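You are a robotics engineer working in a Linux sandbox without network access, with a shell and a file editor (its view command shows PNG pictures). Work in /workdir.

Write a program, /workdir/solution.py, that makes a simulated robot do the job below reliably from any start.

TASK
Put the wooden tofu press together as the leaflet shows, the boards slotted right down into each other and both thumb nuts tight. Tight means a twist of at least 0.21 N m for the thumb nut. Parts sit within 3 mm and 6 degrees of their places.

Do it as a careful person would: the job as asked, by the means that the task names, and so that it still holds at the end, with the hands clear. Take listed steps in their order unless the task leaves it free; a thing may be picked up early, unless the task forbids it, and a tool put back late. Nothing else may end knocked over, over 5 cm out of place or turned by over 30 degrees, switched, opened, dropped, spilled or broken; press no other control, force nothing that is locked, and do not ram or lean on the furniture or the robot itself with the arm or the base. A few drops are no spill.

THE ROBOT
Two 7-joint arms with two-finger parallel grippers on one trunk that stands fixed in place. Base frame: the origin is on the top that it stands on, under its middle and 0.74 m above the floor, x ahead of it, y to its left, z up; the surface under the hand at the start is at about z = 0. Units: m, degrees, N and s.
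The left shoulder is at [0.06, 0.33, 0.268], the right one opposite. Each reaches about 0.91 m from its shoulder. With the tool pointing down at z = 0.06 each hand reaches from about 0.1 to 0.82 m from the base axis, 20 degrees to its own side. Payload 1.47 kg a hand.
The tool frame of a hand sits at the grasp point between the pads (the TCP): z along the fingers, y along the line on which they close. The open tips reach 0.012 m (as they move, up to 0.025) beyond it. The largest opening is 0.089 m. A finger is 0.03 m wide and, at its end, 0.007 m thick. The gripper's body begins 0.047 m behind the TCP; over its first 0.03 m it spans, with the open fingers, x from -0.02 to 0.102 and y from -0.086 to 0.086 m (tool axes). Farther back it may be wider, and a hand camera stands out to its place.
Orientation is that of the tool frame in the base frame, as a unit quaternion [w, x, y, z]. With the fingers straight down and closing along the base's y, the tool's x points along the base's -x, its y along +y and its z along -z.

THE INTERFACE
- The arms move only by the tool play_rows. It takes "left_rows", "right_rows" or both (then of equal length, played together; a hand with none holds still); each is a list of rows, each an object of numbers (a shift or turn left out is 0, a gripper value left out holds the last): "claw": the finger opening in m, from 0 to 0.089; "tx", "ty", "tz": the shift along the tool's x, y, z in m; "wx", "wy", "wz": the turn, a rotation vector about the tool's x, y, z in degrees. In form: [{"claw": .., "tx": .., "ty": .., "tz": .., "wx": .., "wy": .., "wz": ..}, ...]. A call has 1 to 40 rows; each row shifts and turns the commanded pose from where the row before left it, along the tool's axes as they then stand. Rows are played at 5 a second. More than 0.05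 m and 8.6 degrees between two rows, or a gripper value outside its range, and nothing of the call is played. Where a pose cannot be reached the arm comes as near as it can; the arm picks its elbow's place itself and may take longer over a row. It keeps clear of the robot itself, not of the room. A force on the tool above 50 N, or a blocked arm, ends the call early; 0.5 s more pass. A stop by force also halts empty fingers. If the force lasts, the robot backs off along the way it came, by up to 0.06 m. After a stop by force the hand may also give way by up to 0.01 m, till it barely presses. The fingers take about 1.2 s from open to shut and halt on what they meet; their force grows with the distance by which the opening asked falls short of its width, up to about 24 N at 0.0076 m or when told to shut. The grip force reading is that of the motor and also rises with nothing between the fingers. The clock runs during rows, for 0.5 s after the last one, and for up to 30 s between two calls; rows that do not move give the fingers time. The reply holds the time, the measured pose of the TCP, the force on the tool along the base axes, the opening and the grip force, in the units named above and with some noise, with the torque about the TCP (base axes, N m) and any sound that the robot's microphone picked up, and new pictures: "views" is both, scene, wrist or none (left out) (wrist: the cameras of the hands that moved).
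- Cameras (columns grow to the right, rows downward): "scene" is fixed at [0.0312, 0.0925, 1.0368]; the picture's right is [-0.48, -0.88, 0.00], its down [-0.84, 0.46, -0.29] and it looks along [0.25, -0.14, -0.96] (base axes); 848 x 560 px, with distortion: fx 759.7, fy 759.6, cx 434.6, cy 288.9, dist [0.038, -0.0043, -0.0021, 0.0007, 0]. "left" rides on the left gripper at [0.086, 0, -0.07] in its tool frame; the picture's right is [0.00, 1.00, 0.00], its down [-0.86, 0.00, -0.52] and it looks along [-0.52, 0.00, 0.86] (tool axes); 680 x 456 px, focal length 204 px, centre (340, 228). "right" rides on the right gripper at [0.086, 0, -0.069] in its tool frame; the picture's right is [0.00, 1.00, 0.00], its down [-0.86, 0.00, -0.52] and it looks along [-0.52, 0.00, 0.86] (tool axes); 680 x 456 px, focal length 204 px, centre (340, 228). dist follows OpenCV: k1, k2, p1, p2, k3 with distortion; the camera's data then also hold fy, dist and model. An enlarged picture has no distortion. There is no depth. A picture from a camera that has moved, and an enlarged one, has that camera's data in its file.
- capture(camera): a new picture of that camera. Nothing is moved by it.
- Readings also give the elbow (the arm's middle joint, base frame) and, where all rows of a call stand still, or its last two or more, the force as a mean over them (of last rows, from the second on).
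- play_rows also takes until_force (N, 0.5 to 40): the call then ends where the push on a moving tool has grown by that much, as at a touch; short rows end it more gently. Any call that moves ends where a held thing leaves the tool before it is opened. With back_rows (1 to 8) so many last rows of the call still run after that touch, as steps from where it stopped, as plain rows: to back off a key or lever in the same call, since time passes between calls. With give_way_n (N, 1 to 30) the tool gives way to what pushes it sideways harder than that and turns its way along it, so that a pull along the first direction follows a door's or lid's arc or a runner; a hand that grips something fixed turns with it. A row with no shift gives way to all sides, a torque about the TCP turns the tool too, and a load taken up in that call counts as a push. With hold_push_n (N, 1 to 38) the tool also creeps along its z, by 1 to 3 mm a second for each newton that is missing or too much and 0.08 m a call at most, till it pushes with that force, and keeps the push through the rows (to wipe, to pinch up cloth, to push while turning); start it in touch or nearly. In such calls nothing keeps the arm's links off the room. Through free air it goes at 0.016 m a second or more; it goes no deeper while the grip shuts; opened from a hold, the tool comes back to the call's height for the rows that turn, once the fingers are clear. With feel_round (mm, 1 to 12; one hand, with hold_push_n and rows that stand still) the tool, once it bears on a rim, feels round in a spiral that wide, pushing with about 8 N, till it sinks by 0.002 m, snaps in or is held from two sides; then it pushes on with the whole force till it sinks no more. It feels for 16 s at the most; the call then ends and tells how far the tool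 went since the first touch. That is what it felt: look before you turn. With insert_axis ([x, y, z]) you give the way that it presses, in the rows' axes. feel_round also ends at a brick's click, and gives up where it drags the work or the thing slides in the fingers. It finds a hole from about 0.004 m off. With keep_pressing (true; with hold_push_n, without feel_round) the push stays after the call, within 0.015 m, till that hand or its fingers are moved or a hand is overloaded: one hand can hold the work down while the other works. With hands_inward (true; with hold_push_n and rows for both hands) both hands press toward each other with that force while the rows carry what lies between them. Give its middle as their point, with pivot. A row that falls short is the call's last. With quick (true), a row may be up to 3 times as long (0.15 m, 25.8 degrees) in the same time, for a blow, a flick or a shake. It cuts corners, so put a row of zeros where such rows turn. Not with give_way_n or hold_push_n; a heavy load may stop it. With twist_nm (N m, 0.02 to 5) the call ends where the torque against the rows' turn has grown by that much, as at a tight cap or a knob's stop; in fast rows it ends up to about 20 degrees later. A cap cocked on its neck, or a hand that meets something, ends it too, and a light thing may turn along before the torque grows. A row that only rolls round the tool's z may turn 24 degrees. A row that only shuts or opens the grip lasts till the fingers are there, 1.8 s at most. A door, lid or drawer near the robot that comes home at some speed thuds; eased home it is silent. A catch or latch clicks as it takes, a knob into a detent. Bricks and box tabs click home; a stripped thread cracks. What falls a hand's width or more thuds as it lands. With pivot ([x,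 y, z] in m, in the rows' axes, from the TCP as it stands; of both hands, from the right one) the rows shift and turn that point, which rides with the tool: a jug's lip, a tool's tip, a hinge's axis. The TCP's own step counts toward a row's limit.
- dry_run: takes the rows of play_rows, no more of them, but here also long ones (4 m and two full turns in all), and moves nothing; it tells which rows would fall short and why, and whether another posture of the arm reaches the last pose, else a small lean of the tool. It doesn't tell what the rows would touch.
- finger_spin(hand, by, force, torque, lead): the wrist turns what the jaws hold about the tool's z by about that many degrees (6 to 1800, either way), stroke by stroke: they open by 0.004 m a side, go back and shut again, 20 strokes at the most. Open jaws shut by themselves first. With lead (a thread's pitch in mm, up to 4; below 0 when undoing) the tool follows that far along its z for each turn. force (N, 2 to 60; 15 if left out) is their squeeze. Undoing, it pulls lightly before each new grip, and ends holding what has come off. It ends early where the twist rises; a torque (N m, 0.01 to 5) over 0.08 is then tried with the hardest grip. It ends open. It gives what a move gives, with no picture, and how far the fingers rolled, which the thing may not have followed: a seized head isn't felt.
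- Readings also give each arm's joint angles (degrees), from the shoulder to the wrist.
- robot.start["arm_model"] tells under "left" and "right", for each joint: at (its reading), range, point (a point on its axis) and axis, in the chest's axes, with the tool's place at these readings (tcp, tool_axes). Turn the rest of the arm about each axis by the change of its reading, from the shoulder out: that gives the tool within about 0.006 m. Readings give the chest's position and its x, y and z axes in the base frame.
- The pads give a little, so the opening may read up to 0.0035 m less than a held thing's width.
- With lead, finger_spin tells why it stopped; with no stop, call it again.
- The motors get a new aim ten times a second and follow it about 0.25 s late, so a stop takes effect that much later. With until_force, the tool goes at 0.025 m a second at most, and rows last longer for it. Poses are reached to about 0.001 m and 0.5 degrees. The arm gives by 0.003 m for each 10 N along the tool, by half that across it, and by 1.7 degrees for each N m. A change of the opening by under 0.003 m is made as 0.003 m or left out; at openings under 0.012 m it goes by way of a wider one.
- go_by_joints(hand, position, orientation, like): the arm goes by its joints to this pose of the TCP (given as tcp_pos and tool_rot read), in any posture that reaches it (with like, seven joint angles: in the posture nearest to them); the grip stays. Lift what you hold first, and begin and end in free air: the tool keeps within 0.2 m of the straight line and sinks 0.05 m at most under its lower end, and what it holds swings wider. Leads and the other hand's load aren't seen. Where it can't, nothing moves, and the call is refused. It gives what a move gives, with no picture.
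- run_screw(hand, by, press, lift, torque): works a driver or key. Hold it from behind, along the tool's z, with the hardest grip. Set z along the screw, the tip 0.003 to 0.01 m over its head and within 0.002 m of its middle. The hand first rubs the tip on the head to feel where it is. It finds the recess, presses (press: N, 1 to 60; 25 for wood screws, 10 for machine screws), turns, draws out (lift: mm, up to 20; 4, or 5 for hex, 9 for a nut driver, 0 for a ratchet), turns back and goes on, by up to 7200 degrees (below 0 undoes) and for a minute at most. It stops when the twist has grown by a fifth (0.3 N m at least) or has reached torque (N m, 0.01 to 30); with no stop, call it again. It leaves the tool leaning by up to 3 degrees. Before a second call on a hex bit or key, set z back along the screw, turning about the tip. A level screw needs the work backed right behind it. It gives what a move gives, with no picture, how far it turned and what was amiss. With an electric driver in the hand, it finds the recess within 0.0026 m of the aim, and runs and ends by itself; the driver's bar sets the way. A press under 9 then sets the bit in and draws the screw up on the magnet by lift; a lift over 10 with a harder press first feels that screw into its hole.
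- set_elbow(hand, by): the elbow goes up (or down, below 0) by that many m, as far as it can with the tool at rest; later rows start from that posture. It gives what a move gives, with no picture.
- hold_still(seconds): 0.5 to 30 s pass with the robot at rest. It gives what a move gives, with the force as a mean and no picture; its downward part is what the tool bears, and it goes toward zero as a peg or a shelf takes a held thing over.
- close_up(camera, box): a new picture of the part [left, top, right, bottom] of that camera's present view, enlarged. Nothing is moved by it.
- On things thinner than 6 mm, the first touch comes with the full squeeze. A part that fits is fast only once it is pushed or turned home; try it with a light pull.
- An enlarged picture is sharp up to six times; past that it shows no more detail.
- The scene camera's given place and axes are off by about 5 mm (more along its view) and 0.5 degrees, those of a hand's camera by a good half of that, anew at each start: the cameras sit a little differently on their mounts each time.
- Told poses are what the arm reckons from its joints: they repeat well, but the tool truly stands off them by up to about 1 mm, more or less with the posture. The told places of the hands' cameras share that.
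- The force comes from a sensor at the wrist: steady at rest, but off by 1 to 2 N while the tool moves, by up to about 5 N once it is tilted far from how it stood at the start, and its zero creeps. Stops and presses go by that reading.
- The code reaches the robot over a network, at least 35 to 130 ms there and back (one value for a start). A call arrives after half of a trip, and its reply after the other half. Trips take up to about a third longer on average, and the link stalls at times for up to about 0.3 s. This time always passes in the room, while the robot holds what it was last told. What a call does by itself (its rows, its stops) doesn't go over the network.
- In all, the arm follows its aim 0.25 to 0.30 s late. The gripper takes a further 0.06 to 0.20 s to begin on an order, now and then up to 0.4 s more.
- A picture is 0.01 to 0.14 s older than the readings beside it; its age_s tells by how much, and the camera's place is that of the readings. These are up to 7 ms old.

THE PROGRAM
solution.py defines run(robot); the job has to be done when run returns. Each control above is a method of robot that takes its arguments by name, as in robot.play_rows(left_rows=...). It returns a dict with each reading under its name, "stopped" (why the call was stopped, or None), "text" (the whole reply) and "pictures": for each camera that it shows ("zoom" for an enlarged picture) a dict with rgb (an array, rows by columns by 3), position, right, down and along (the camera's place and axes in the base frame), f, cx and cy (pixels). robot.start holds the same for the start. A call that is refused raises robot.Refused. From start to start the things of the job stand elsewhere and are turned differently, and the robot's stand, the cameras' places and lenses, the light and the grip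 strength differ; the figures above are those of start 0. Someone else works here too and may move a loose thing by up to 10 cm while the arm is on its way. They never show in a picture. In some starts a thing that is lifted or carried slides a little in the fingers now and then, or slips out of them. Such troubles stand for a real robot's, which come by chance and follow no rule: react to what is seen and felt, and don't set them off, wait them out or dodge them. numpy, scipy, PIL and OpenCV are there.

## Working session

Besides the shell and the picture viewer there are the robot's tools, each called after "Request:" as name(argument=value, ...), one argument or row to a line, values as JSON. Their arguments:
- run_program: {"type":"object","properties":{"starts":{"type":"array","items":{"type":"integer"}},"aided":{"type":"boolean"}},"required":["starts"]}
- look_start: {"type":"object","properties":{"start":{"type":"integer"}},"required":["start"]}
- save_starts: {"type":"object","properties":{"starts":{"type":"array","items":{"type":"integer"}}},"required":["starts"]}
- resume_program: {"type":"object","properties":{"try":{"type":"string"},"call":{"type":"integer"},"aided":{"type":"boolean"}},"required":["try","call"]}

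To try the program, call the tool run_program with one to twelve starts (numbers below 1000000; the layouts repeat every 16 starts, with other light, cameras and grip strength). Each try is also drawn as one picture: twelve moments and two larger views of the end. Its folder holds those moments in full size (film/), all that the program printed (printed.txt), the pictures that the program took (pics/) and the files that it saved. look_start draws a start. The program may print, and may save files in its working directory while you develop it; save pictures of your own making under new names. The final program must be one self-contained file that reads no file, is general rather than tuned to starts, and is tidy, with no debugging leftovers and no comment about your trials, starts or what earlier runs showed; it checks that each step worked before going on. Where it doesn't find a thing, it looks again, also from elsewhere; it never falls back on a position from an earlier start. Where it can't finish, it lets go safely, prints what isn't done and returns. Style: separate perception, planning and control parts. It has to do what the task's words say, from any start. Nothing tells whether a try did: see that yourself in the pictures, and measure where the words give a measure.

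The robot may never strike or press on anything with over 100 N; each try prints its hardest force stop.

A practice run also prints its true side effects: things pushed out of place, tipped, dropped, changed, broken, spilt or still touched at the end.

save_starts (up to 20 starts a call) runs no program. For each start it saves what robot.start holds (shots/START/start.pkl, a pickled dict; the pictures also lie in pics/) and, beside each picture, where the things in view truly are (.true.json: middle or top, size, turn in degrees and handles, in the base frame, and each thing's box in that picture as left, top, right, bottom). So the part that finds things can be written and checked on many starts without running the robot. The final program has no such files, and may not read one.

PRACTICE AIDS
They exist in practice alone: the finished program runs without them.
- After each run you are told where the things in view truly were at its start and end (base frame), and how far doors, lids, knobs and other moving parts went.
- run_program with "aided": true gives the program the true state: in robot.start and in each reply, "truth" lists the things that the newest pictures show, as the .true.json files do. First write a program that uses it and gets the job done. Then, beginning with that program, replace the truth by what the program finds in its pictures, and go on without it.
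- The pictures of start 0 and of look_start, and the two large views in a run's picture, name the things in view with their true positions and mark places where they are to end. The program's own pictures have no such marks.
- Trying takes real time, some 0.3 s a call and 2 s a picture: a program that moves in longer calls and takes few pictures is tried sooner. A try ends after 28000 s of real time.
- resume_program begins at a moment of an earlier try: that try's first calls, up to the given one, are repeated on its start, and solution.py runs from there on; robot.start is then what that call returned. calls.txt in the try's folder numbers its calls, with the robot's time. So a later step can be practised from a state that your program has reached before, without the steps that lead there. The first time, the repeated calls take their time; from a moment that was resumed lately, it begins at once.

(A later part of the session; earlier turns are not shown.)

View /workdir/pics/m0.png

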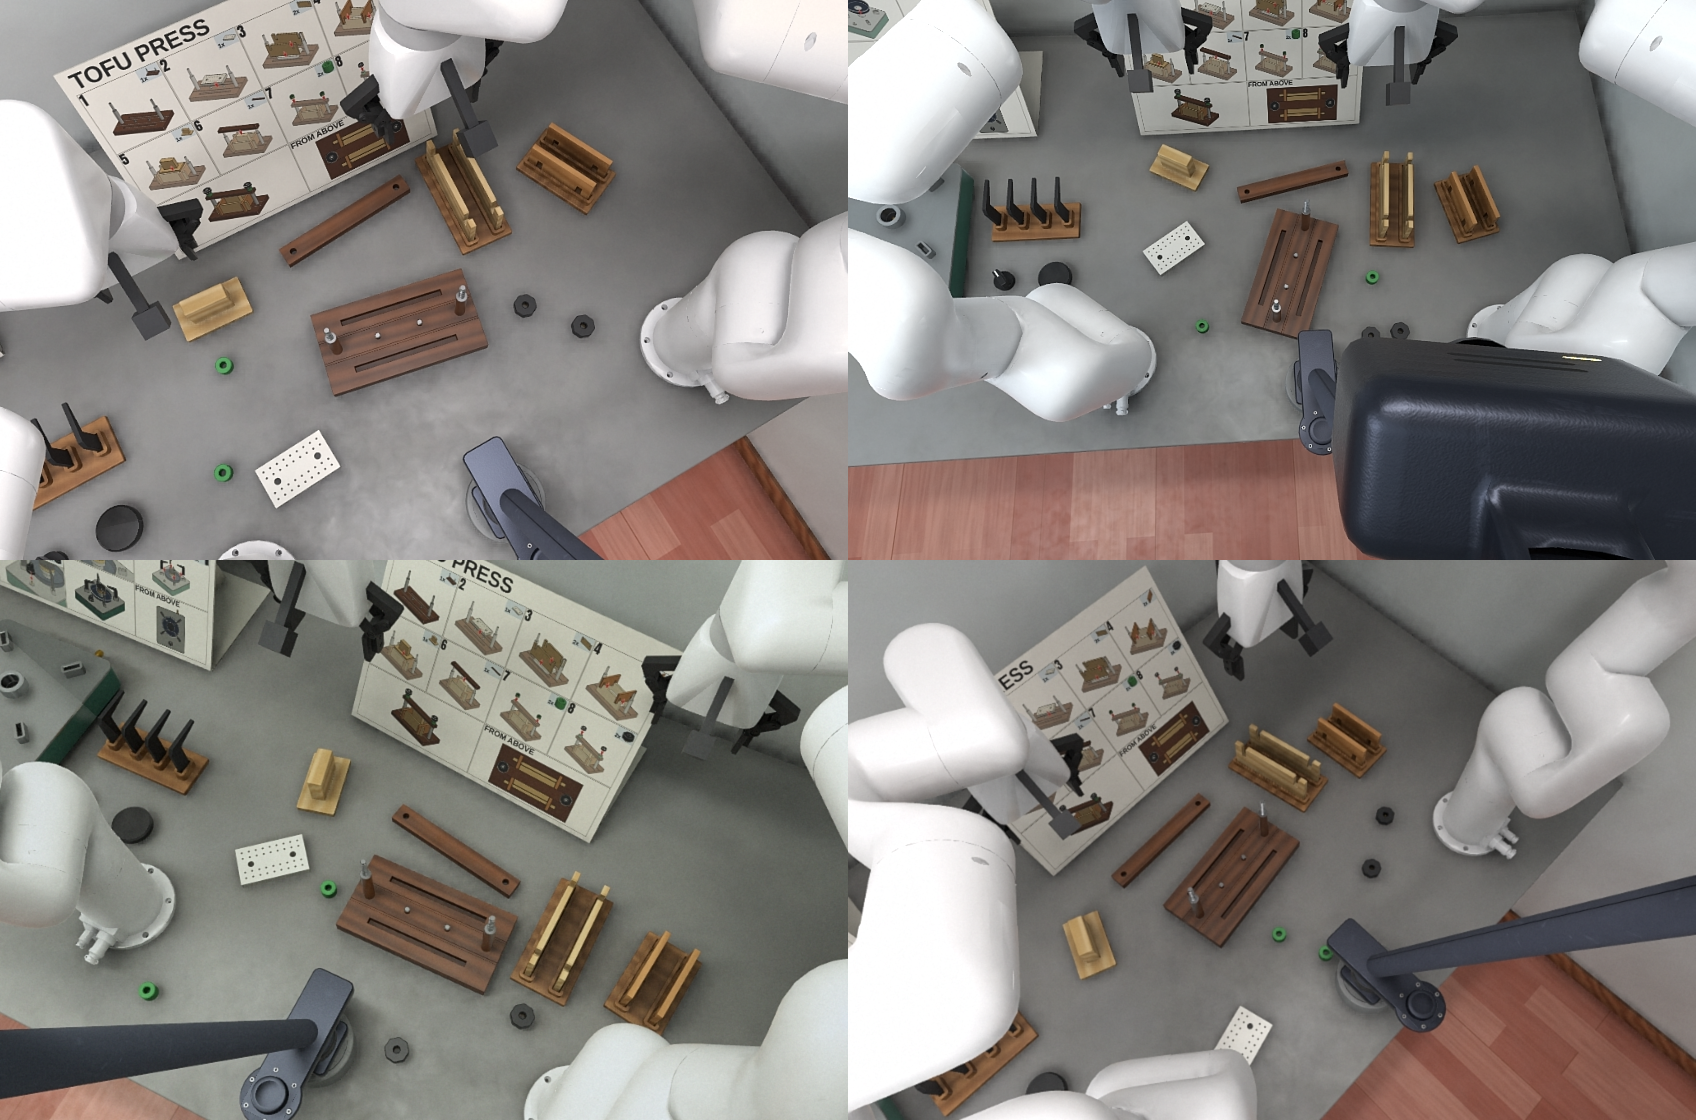

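View /workdir/pics/m1.png

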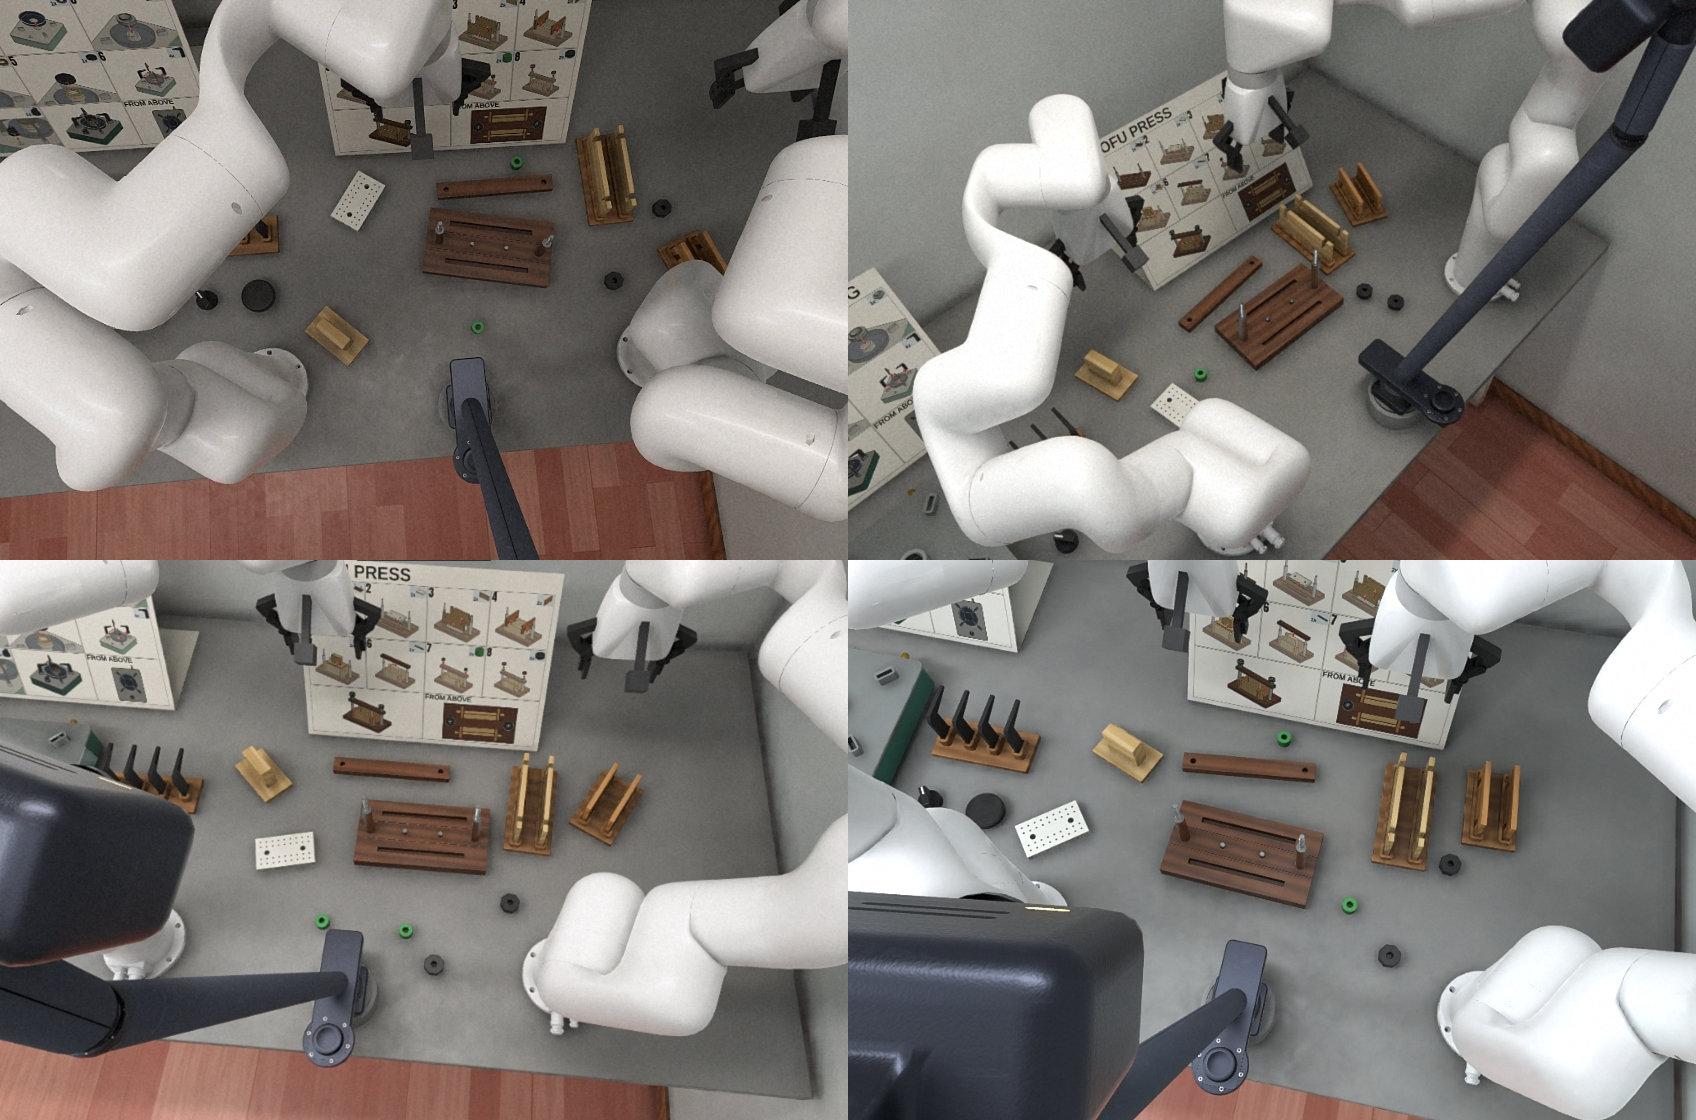

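View /workdir/pics/m2.png

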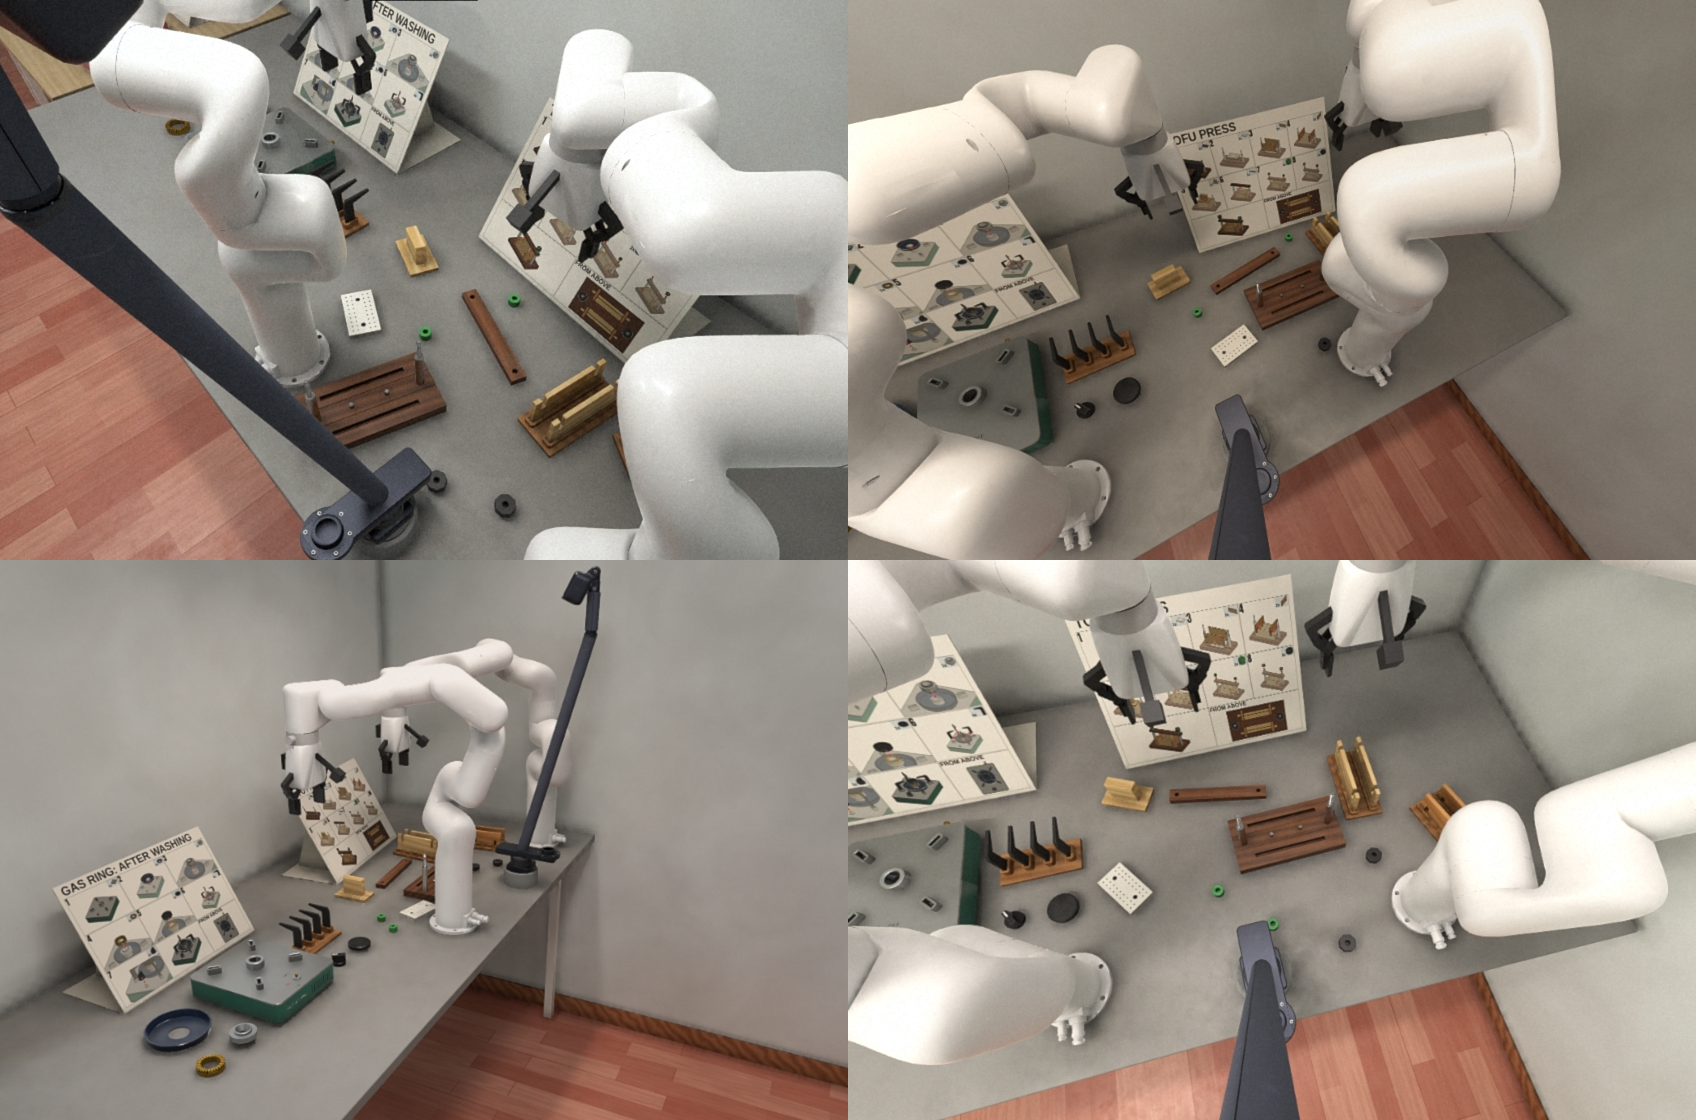

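View /workdir/pics/m3.png

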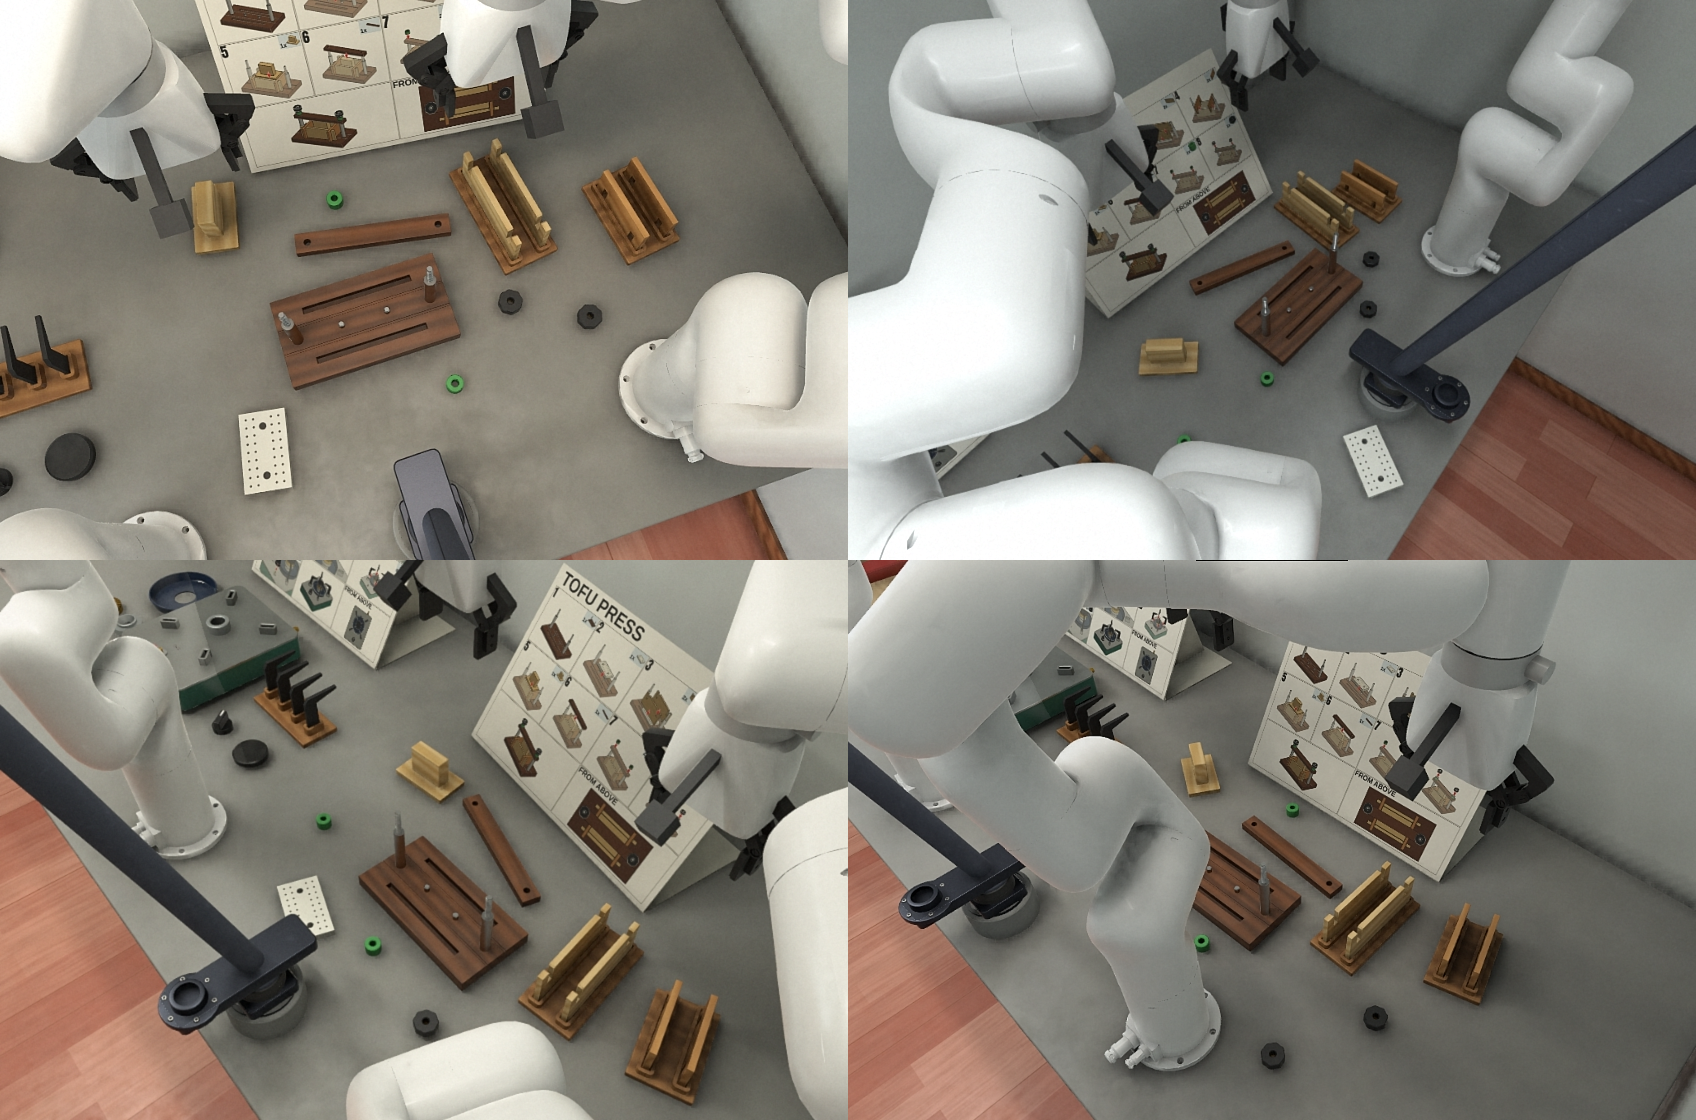

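```bash
cd /workdir; cat > solution.py <<'EOF'
import numpy as np, cv2
def run(robot):
    def z(cam, box, name):
        r = robot.close_up(camera=cam, box=box)
        p = r['pictures']['zoom']
        print(name, p['rgb'].shape, {k:v for k,v in p.items() if k!='rgb'}, r['time_s'])
        return r
    r = z('scene', [350,0,520,140], 'a')
    print(r['text'])
    z('scene', [460,30,660,180], 'b')
    z('scene', [350,80,520,200], 'c')
    z('scene', [470,130,650,280], 'd')
    z('scene', [330,280,530,440], 'e')
    z('scene', [500,300,720,480], 'f')
    z('scene', [220,170,380,340], 'g')
EOF
```

```text
(no output)
```

Request:
run_program(
  starts=[2],
  aided=true,
)

```text
start 2: the program crashed; ended at 0 s after 1 calls; force stops 0; side effects: none; picture: runs/002_start2/film.png
truly, at the start (base frame, m): tofu press base middle [0.211, -0.056, 0.067], turned -90.0 degrees; drain plate middle [0.203, 0.185, 0.006], turned 130.0 degrees; long side board middle [0.271, -0.213, 0.04], turned 176.0 degrees; short end board middle [0.267, -0.344, 0.035], turned 170.0 degrees; long side board middle [0.268, -0.255, 0.04], turned 176.0 degrees; short end board middle [0.259, -0.385, 0.035], turned 170.0 degrees; wooden plunger middle [0.346, 0.179, 0.029], turned 13.0 degrees; press bar middle [0.329, -0.044, 0.007], turned 79.0 degrees; rubber buffer middle [-0.031, 0.235, 0.008], turned 0.0 degrees; rubber buffer middle [0.198, 0.091, 0.008], turned -7.0 degrees; thumb nut middle [0.039, -0.095, 0.009], turned -53.0 degrees; thumb nut middle [0.147, -0.223, 0.009], turned 81.0 degrees; leaflet middle [0.545, -0.019, 0.133], turned -97.0 degrees; long board rack middle [0.27, -0.234, 0.01], turned -94.0 degrees; short board rack middle [0.263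, -0.364, 0.01], turned -100.0 degrees; iron pot prong middle [0.295, 0.375, 0.044], turned -180.0 degrees
truly, at the end (base frame, m): tofu press base middle [0.211, -0.056, 0.067], turned -90.0 degrees; drain plate middle [0.203, 0.185, 0.006], turned 130.0 degrees; long side board middle [0.271, -0.213, 0.04], turned 176.0 degrees; short end board middle [0.267, -0.344, 0.035], turned 170.0 degrees; long side board middle [0.268, -0.255, 0.04], turned 176.0 degrees; short end board middle [0.259, -0.385, 0.035], turned 170.0 degrees; wooden plunger middle [0.346, 0.179, 0.029], turned 13.0 degrees; press bar middle [0.329, -0.044, 0.007], turned 79.0 degrees; rubber buffer middle [-0.031, 0.235, 0.008], turned 0.0 degrees; rubber buffer middle [0.198, 0.091, 0.008], turned -7.0 degrees; thumb nut middle [0.039, -0.095, 0.009], turned -53.0 degrees; thumb nut middle [0.147, -0.223, 0.009], turned 81.0 degrees; leaflet middle [0.545, -0.019, 0.133], turned -97.0 degrees; long board rack middle [0.27, -0.234, 0.01], turned -94.0 degrees; short board rack middle [0.263, -0.364, 0.01], turned -100.0 degrees; iron pot prong middle [0.295, 0.375, 0.044], turned -180.0 degrees
Traceback (most recent call last):
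  File "solution.py", line 8, in run
    r = z('scene', [350,0,520,140], 'a')
  File "solution.py", line 6, in z
    print(name, p['rgb'].shape, {k:v for k,v in p.items() if k!='rgb'}, r['time_s'])
                                                                        ~^^^^^^^^^^
KeyError: 'time_s'
```

```bash
cd /workdir; sed -i "s/, r\['time_s'\])/)/" solution.py; ls -R runs
```

```text
runs:
002_start2

runs/002_start2:
calls.txt
film
film.png
pics
printed.txt
solution.py

runs/002_start2/film:
00_0s.png
01_0s.png
02_0s.png
03_0s.png
04_0s.png
05_0s.png
06_0s.png
07_0s.png
08_0s.png
09_0s.png
10_0s.png
11_0s.png

runs/002_start2/pics:
000_left.json
000_left.png
000_right.json
000_right.png
000_scene.json
000_scene.png
001_zoom.json
001_zoom.png
```

Request:
run_program(
  starts=[2],
  aided=true,
)

```text
start 2: the program ran to its end; ended at 0 s after 7 calls; force stops 0; side effects: none; picture: runs/003_start2/film.png
truly, at the start (base frame, m): tofu press base middle [0.211, -0.056, 0.067], turned -90.0 degrees; drain plate middle [0.203, 0.185, 0.006], turned 130.0 degrees; long side board middle [0.271, -0.213, 0.04], turned 176.0 degrees; short end board middle [0.267, -0.344, 0.035], turned 170.0 degrees; long side board middle [0.268, -0.255, 0.04], turned 176.0 degrees; short end board middle [0.259, -0.385, 0.035], turned 170.0 degrees; wooden plunger middle [0.346, 0.179, 0.029], turned 13.0 degrees; press bar middle [0.329, -0.044, 0.007], turned 79.0 degrees; rubber buffer middle [-0.031, 0.235, 0.008], turned 0.0 degrees; rubber buffer middle [0.198, 0.091, 0.008], turned -7.0 degrees; thumb nut middle [0.039, -0.095, 0.009], turned -53.0 degrees; thumb nut middle [0.147, -0.223, 0.009], turned 81.0 degrees; leaflet middle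 [0.545, -0.019, 0.133], turned -97.0 degrees; long board rack middle [0.27, -0.234, 0.01], turned -94.0 degrees; short board rack middle [0.263, -0.364, 0.01], turned -100.0 degrees; iron pot prong middle [0.295, 0.375, 0.044], turned -180.0 degrees
truly, at the end (base frame, m): tofu press base middle [0.211, -0.056, 0.067], turned -90.0 degrees; drain plate middle [0.203, 0.185, 0.006], turned 130.0 degrees; long side board middle [0.271, -0.213, 0.04], turned 176.0 degrees; short end board middle [0.267, -0.344, 0.035], turned 170.0 degrees; long side board middle [0.268, -0.255, 0.04], turned 176.0 degrees; short end board middle [0.259, -0.385, 0.035], turned 170.0 degrees; wooden plunger middle [0.346, 0.179, 0.029], turned 13.0 degrees; press bar middle [0.329, -0.044, 0.007], turned 79.0 degrees; rubber buffer middle [-0.031, 0.235, 0.008], turned 0.0 degrees; rubber buffer middle [0.198, 0.091, 0.008], turned -7.0 degrees; thumb nut middle [0.039, -0.095, 0.009], turned -53.0 degrees; thumb nut middle [0.147, -0.223, 0.009], turned 81.0 degrees; leaflet middle [0.545, -0.019, 0.133], turned -97.0 degrees; long board rack middle [0.27, -0.234, 0.01], turned -94.0 degrees; short board rack middle [0.263, -0.364, 0.01], turned -100.0 degrees; iron pot prong middle [0.295, 0.375, 0.044], turned -180.0 degrees
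a (565, 848, 3) {'position': array([-0.1151, -0.2106,  1.0052]), 'right': array([ 0.4273, -0.9041,  0.    ]), 'down': array([-0.8172, -0.3862, -0.4278]), 'along': array([ 0.3867,  0.1828, -0.9039]), 'f': 3118.1, 'cx': 422.4, 'cy': 1171.8, 'age_s': 0.061}
4.09 times; it has an f, cx and cy of its own
b (565, 848, 3) {'position': array([-0.1151, -0.2106,  1.0052]), 'right': array([ 0.4273, -0.9041,  0.    ]), 'down': array([-0.8172, -0.3862, -0.4278]), 'along': array([ 0.3867,  0.1828, -0.9039]), 'f': 2893.3, 'cx': -49.0, 'cy': 975.6, 'age_s': 0.121}
c (565, 848, 3) {'position': array([-0.1151, -0.2106,  1.0052]), 'right': array([ 0.4273, -0.9041,  0.    ]), 'down': array([-0.8172, -0.3862, -0.4278]), 'along': array([ 0.3867,  0.1828, -0.9039]), 'f': 3615.6, 'cx': 422.1, 'cy': 985.5, 'age_s': 0.058}
d (565, 848, 3) {'position': array([-0.1151, -0.2106,  1.0052]), 'right': array([ 0.4273, -0.9041,  0.    ]), 'down': array([-0.8172, -0.3862, -0.4278]), 'along': array([ 0.3867,  0.1828, -0.9039]), 'f': 2882.2, 'cx': -48.1, 'cy': 598.4, 'age_s': 0.118}
e (565, 848, 3) {'position': array([-0.1151, -0.2106,  1.0052]), 'right': array([ 0.4273, -0.9041,  0.    ]), 'down': array([-0.8172, -0.3862, -0.4278]), 'along': array([ 0.3867,  0.1828, -0.9039]), 'f': 2695.9, 'cx': 440.3, 'cy': 31.2, 'age_s': 0.112}
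f (565, 848, 3) {'position': array([-0.1151, -0.2106,  1.0052]), 'right': array([ 0.4273, -0.9041,  0.    ]), 'down': array([-0.8172, -0.3862, -0.4278]), 'along': array([ 0.3867,  0.1828, -0.9039]), 'f': 2398.3, 'cx': -124.6, 'cy': -34.9, 'age_s': 0.106}
g (565, 848, 3) {'position': array([-0.1151, -0.2106,  1.0052]), 'right': array([ 0.4273, -0.9041,  0.    ]), 'down': array([-0.8172, -0.3862, -0.4278]), 'along': array([ 0.3867,  0.1828, -0.9039]), 'f': 2540.9, 'cx': 871.4, 'cy': 395.0, 'age_s': 0.099}
```

```bash
cd /workdir; cat > mont.py <<'EOF'
import sys, cv2, numpy as np
def mont(files, out, cols=2, w=None):
    ims=[cv2.imread(f) if isinstance(f,str) else f for f in files]
    if w: ims=[cv2.resize(i,(w,int(i.shape[0]*w/i.shape[1])),interpolation=cv2.INTER_AREA) for i in ims]
    H=max(i.shape[0] for i in ims); W=max(i.shape[1] for i in ims)
    rows=(len(ims)+cols-1)//cols
    o=np.zeros((H*rows,W*cols,3),np.uint8)
    for k,i in enumerate(ims):
        o[k//cols*H:k//cols*H+i.shape[0],k%cols*W:k%cols*W+i.shape[1]]=i
    cv2.imwrite(out,o)
if __name__=='__main__':
    mont(sys.argv[4:],sys.argv[1],int(sys.argv[2]),int(sys.argv[3]) or None)
EOF
python3 mont.py pics/a.png 2 0 runs/003_start2/pics/00[1-4]_zoom.png; python3 mont.py pics/b.png 2 0 runs/003_start2/pics/00[5-7]_zoom.png runs/003_start2/film/11*
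```

```text
(no output)
```

View /workdir/pics/a.png

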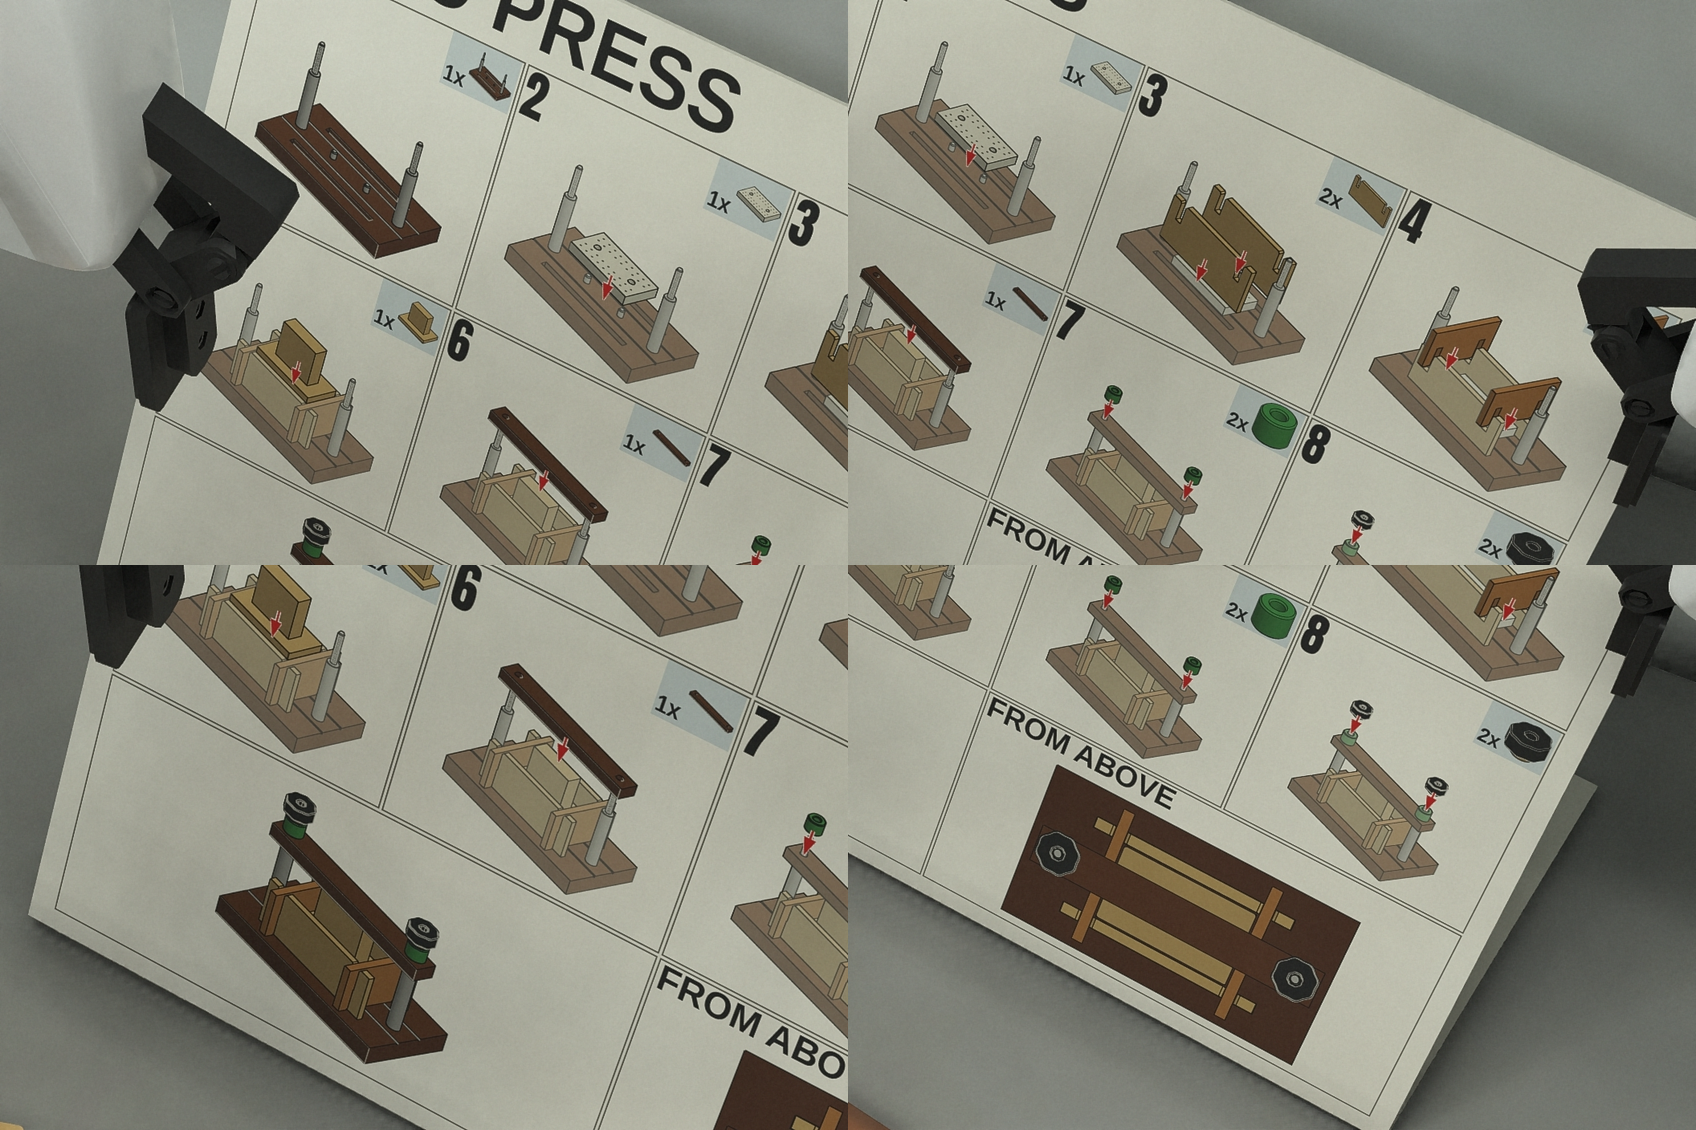

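View /workdir/pics/b.png

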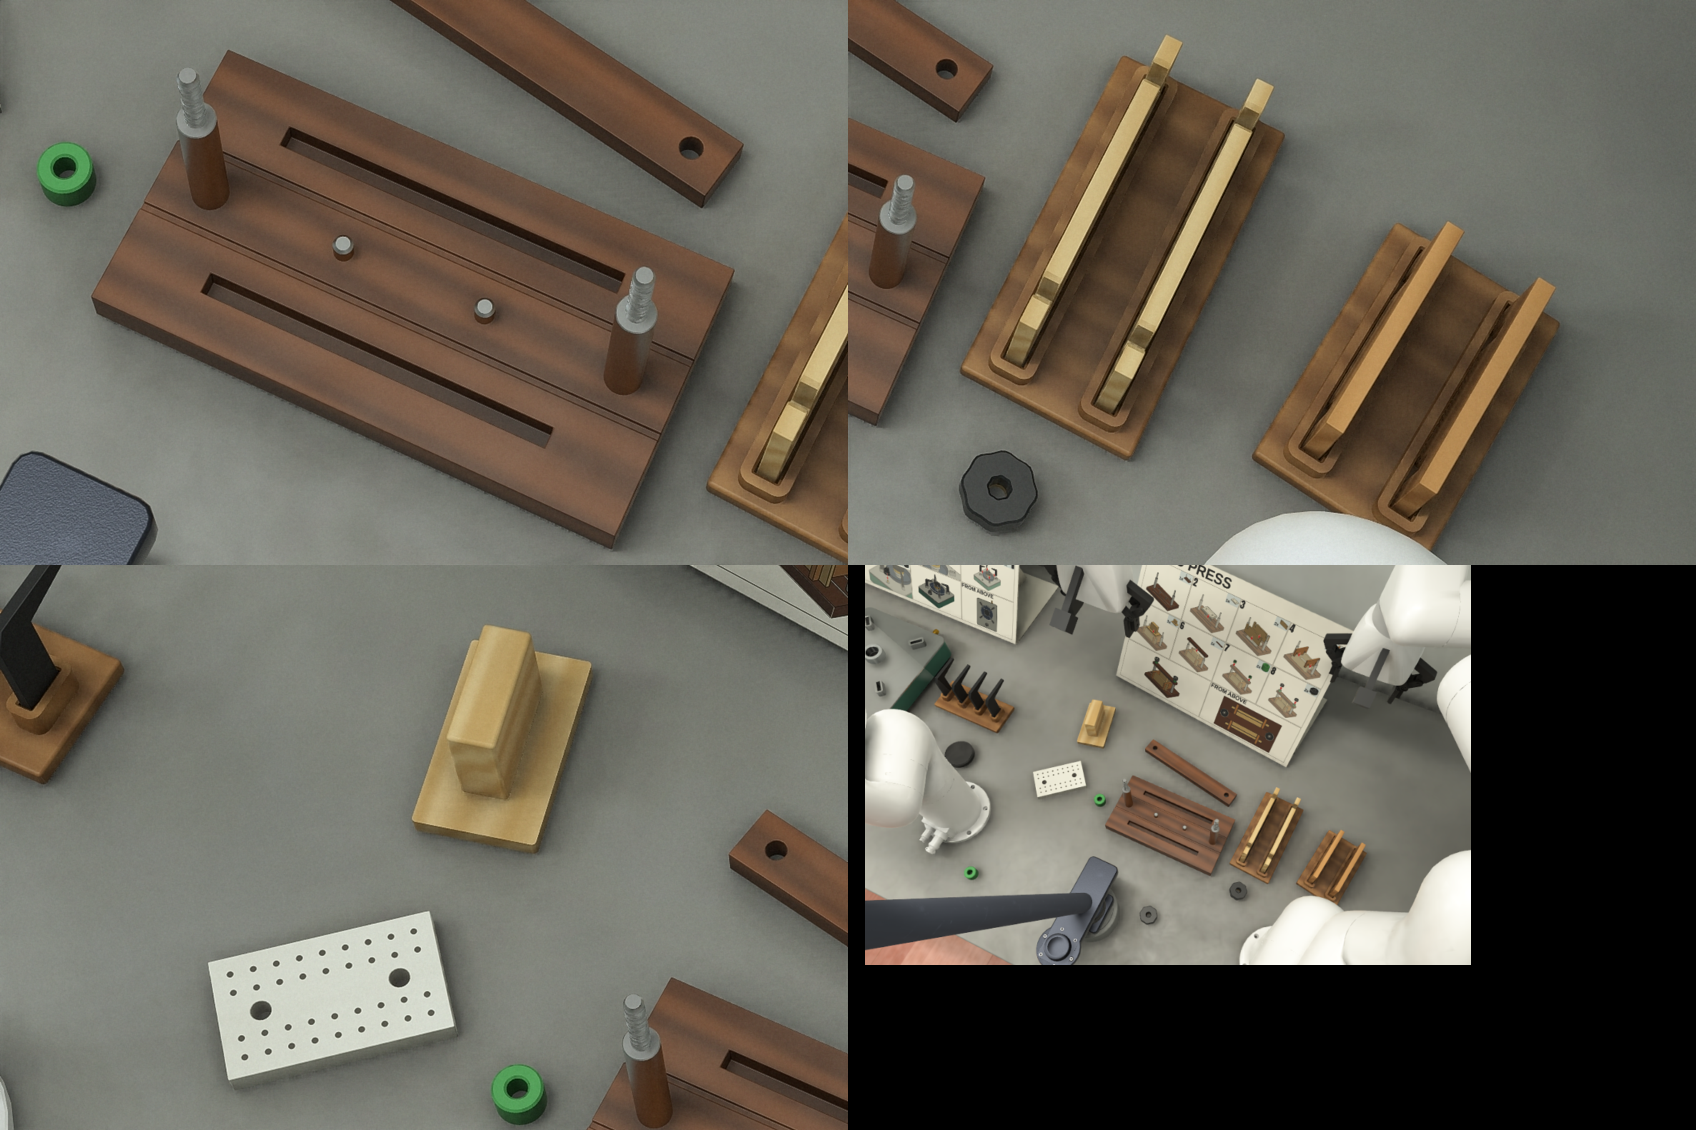

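View /workdir/runs/003_start2/film.png

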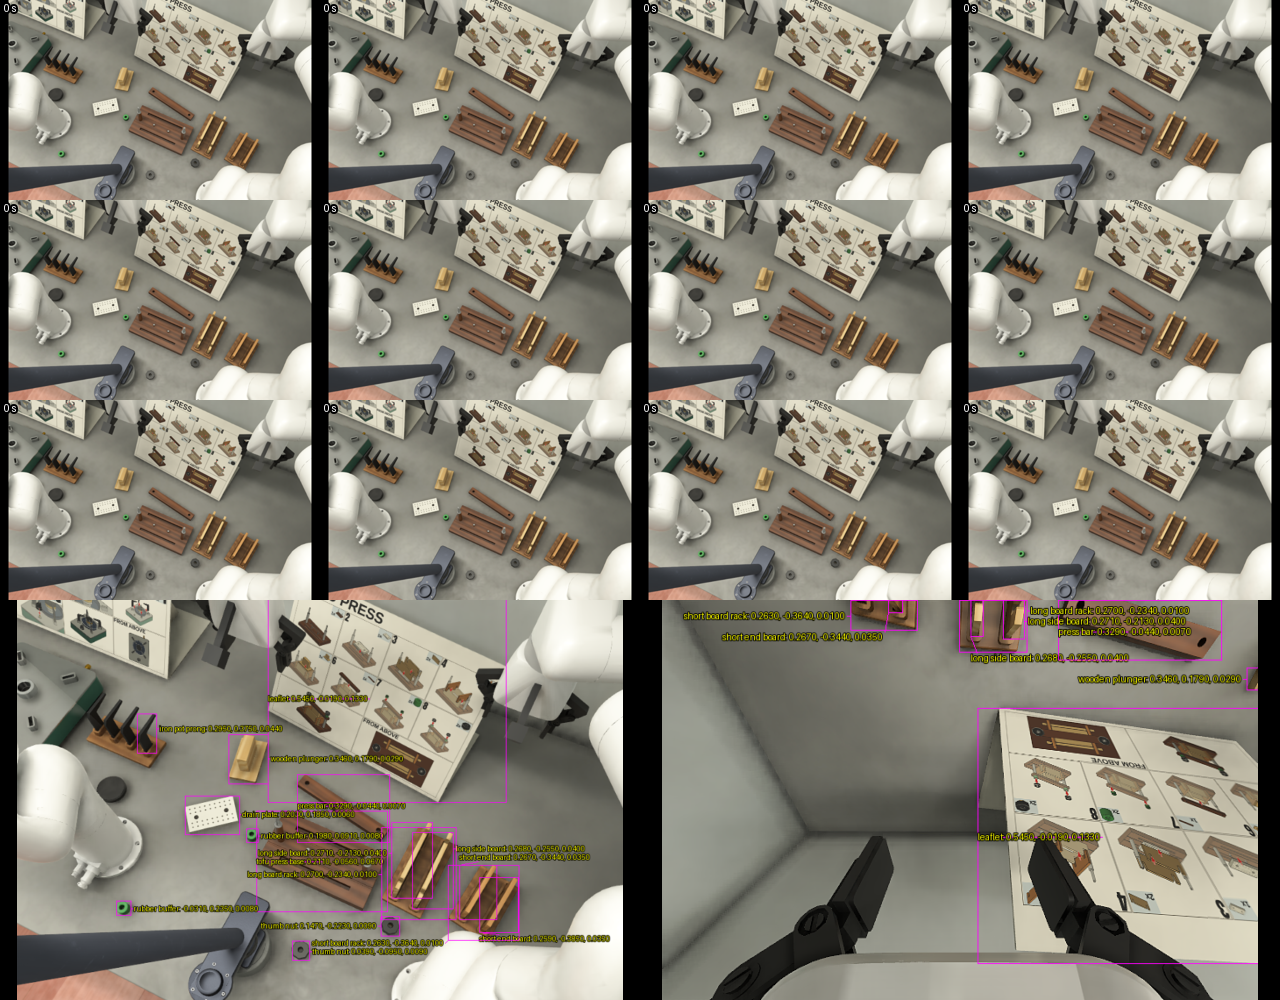

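```bash
cd /workdir; mkdir -p dev; cat > dev/lib0.py <<'EOF'
import numpy as np, cv2, pickle, time
from scipy.spatial.transform import Rotation as Rot
def T_of(p, R):
    T=np.eye(4); T[:3,:3]=R; T[:3,3]=p; return T
def down(p, yaw=0, tilt=0):
    """yaw 0: tool x along -x. tilt>0 raises the camera side."""
    R=Rot.from_euler('z',yaw,degrees=True).as_matrix()@np.diag([-1.,1,-1])@Rot.from_euler('y',tilt,degrees=True).as_matrix()
    return T_of(p,R)
def pose(r,h):
    w,x,y,z=r[h+'_tool_rot']
    return T_of(r[h+'_tcp_pos'],Rot.from_quat([x,y,z,w]).as_matrix())
def rows_to(A,B,step=0.04,turn=8,claw=None):
    rv=Rot.from_matrix(A[:3,:3].T@B[:3,:3]).as_rotvec(); d=B[:3,3]-A[:3,3]
    n=int(max(1,np.ceil(np.linalg.norm(d)/step),np.ceil(np.degrees(np.linalg.norm(rv))/turn)))
    out=[];R=A[:3,:3]
    for i in range(n):
        t=R.T@d/n; w=np.degrees(rv/n)
        row=dict(tx=t[0],ty=t[1],tz=t[2],wx=w[0],wy=w[1],wz=w[2])
        row={k:float(v) for k,v in row.items()}
        if claw is not None: row['claw']=claw
        out.append(row); R=R@Rot.from_rotvec(rv/n).as_matrix()
    return out
class X:
    def __init__(s,robot):
        s.robot=robot; s.r=dict(robot.start); s.shots=[]
    def upd(s,r):
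        s.r.update({k:v for k,v in r.items() if k!='pictures'}); return r
    def go(s,h,B,claw=None,step=0.04,**kw):
        rows=rows_to(pose(s.r,h),B,claw=claw,step=step)
        while rows:
            t=time.time()
            r=s.upd(s.robot.play_rows(**{h+'_rows':rows[:40]},**kw)); rows=rows[40:]
        P=pose(r,h)
        print(h,'go',np.round(B[:3,3],4),'err mm',np.round((P[:3,3]-B[:3,3])*1e3,1),'deg',np.round(np.degrees(Rot.from_matrix(B[:3,:3].T@P[:3,:3]).as_rotvec()),2),r['stopped'],r[h+'_joint angles'],'t',r['time_s'],'real %.1f'%(time.time()-t))
        return r
    def shot(s,h,name,box=None):
        t=time.time()
        r=s.robot.capture(camera=h) if box is None else s.robot.close_up(camera=h,box=[float(b) for b in box])
        p=r['pictures'][h if box is None else 'zoom']
        s.shots.append(dict(p,name=name,hand=h,state={k:v for k,v in s.r.items() if k not in('pictures','text','arm_model')}))
        print('shot',name,p['rgb'].shape,p['f'],p['cx'],p['cy'],'real %.1f'%(time.time()-t))
        return p
    def zoom(s,h,name,pt,z):
        T=pose(s.r,h); c=T[:3,3]+T[:3,:3]@[0.086,0,-0.0695]
        Rc=T[:3,:3]@np.array([[0,1,0],[-0.8569,0,-0.5155],[-0.5155,0,0.8569]]).T
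        q=Rc.T@(np.array(pt)-c); u=340+204*q[0]/q[2]; v=228+204*q[1]/q[2]
        u=np.clip(u,340/z,680-340/z); v=np.clip(v,228/z,456-228/z)
        return s.shot(h,name,[u-340/z,v-228/z,u+340/z,v+228/z])
    def save(s): pickle.dump(s.shots,open('shots.pkl','wb'))
EOF
cat dev/lib0.py - > solution.py <<'EOF'
def run(robot):
    import os; print(os.getcwd(), os.path.exists('/workdir/dev'))
    x=X(robot)
    h='right'
    B=np.array([0.266,0.01,0.05])
    r=x.go('left',down([0.36,0.42,0.35]))
    print(r['text'])
    r=x.go(h,down([0.33,0.0,0.2]))
    x.shot(h,'b0'); x.zoom(h,'b0z',B,2)
    x.zoom(h,'fing',pose(x.r,h)[:3,3],2.3)
    x.go(h,down([0.266,-0.05,0.17],-79))
    x.zoom(h,'b1z',B,1.5)
    x.zoom(h,'post1',[0.283,0.098,0.1],4)
    x.go(h,down([0.266,0.05,0.17],79))
    x.zoom(h,'b2z',B,1.5)
    x.go(h,down([0.266,0.01,0.2],0,20))
    x.zoom(h,'b3z',B,2)
    x.go(h,down([0.39,-0.17,0.13],80))
    x.zoom(h,'long0',[0.402,-0.17,0.04],2)
    x.go(h,down([0.40,-0.17,0.13],0))
    x.zoom(h,'long1',[0.402,-0.17,0.04],2)
    x.go(h,down([0.36,-0.32,0.11],0))
    x.zoom(h,'short0',[0.36,-0.323,0.04],2.5)
    x.go(h,down([0.36,-0.32,0.11],-70))
    x.zoom(h,'short1',[0.36,-0.323,0.04],2.5)
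    x.go(h,down([0.25,-0.16,0.2],0))
    x.go(h,down([0.25,-0.17,0.06],10))
    x.zoom(h,'nut',[0.212,-0.161,0.01],6)
    x.go(h,down([0.25,-0.16,0.25],0))
    for name,B2 in dict(mast=down([0.0,0.0,0.1]),mast2=down([0.074,0.015,0.03],180),own=down([0.1,-0.25,0.03],0),far=down([0.4,0.35,0.03])).items():
        rows=rows_to(pose(x.r,h),B2)
        d=robot.dry_run(right_rows=rows); print(name,len(rows),{k:v for k,v in d.items()})
    x.go(h,down([0.3,-0.3,0.3],0))
    h='left'
    x.go(h,down([0.42,0.22,0.3],0))
    x.go(h,down([0.41,0.22,0.11],0))
    x.zoom(h,'plunger0',[0.423,0.221,0.03],2.5)
    x.go(h,down([0.40,0.22,0.11],-60))
    x.zoom(h,'plunger1',[0.423,0.221,0.03],2.5)
    x.go(h,down([0.36,0.24,0.06],0))
    x.zoom(h,'buffer',[0.342,0.241,0.01],6)
    x.go(h,down([0.26,0.20,0.08],0))
    x.zoom(h,'plate',[0.169,0.215,0.01],3)
    x.go(h,down([0.40,0.15,0.2],0))
    x.go(h,down([0.42,0.0,0.18],0))
    x.zoom(h,'bar',[0.451,0,0.01],2.5)
    x.save()
EOF
```

```text
(no output)
```

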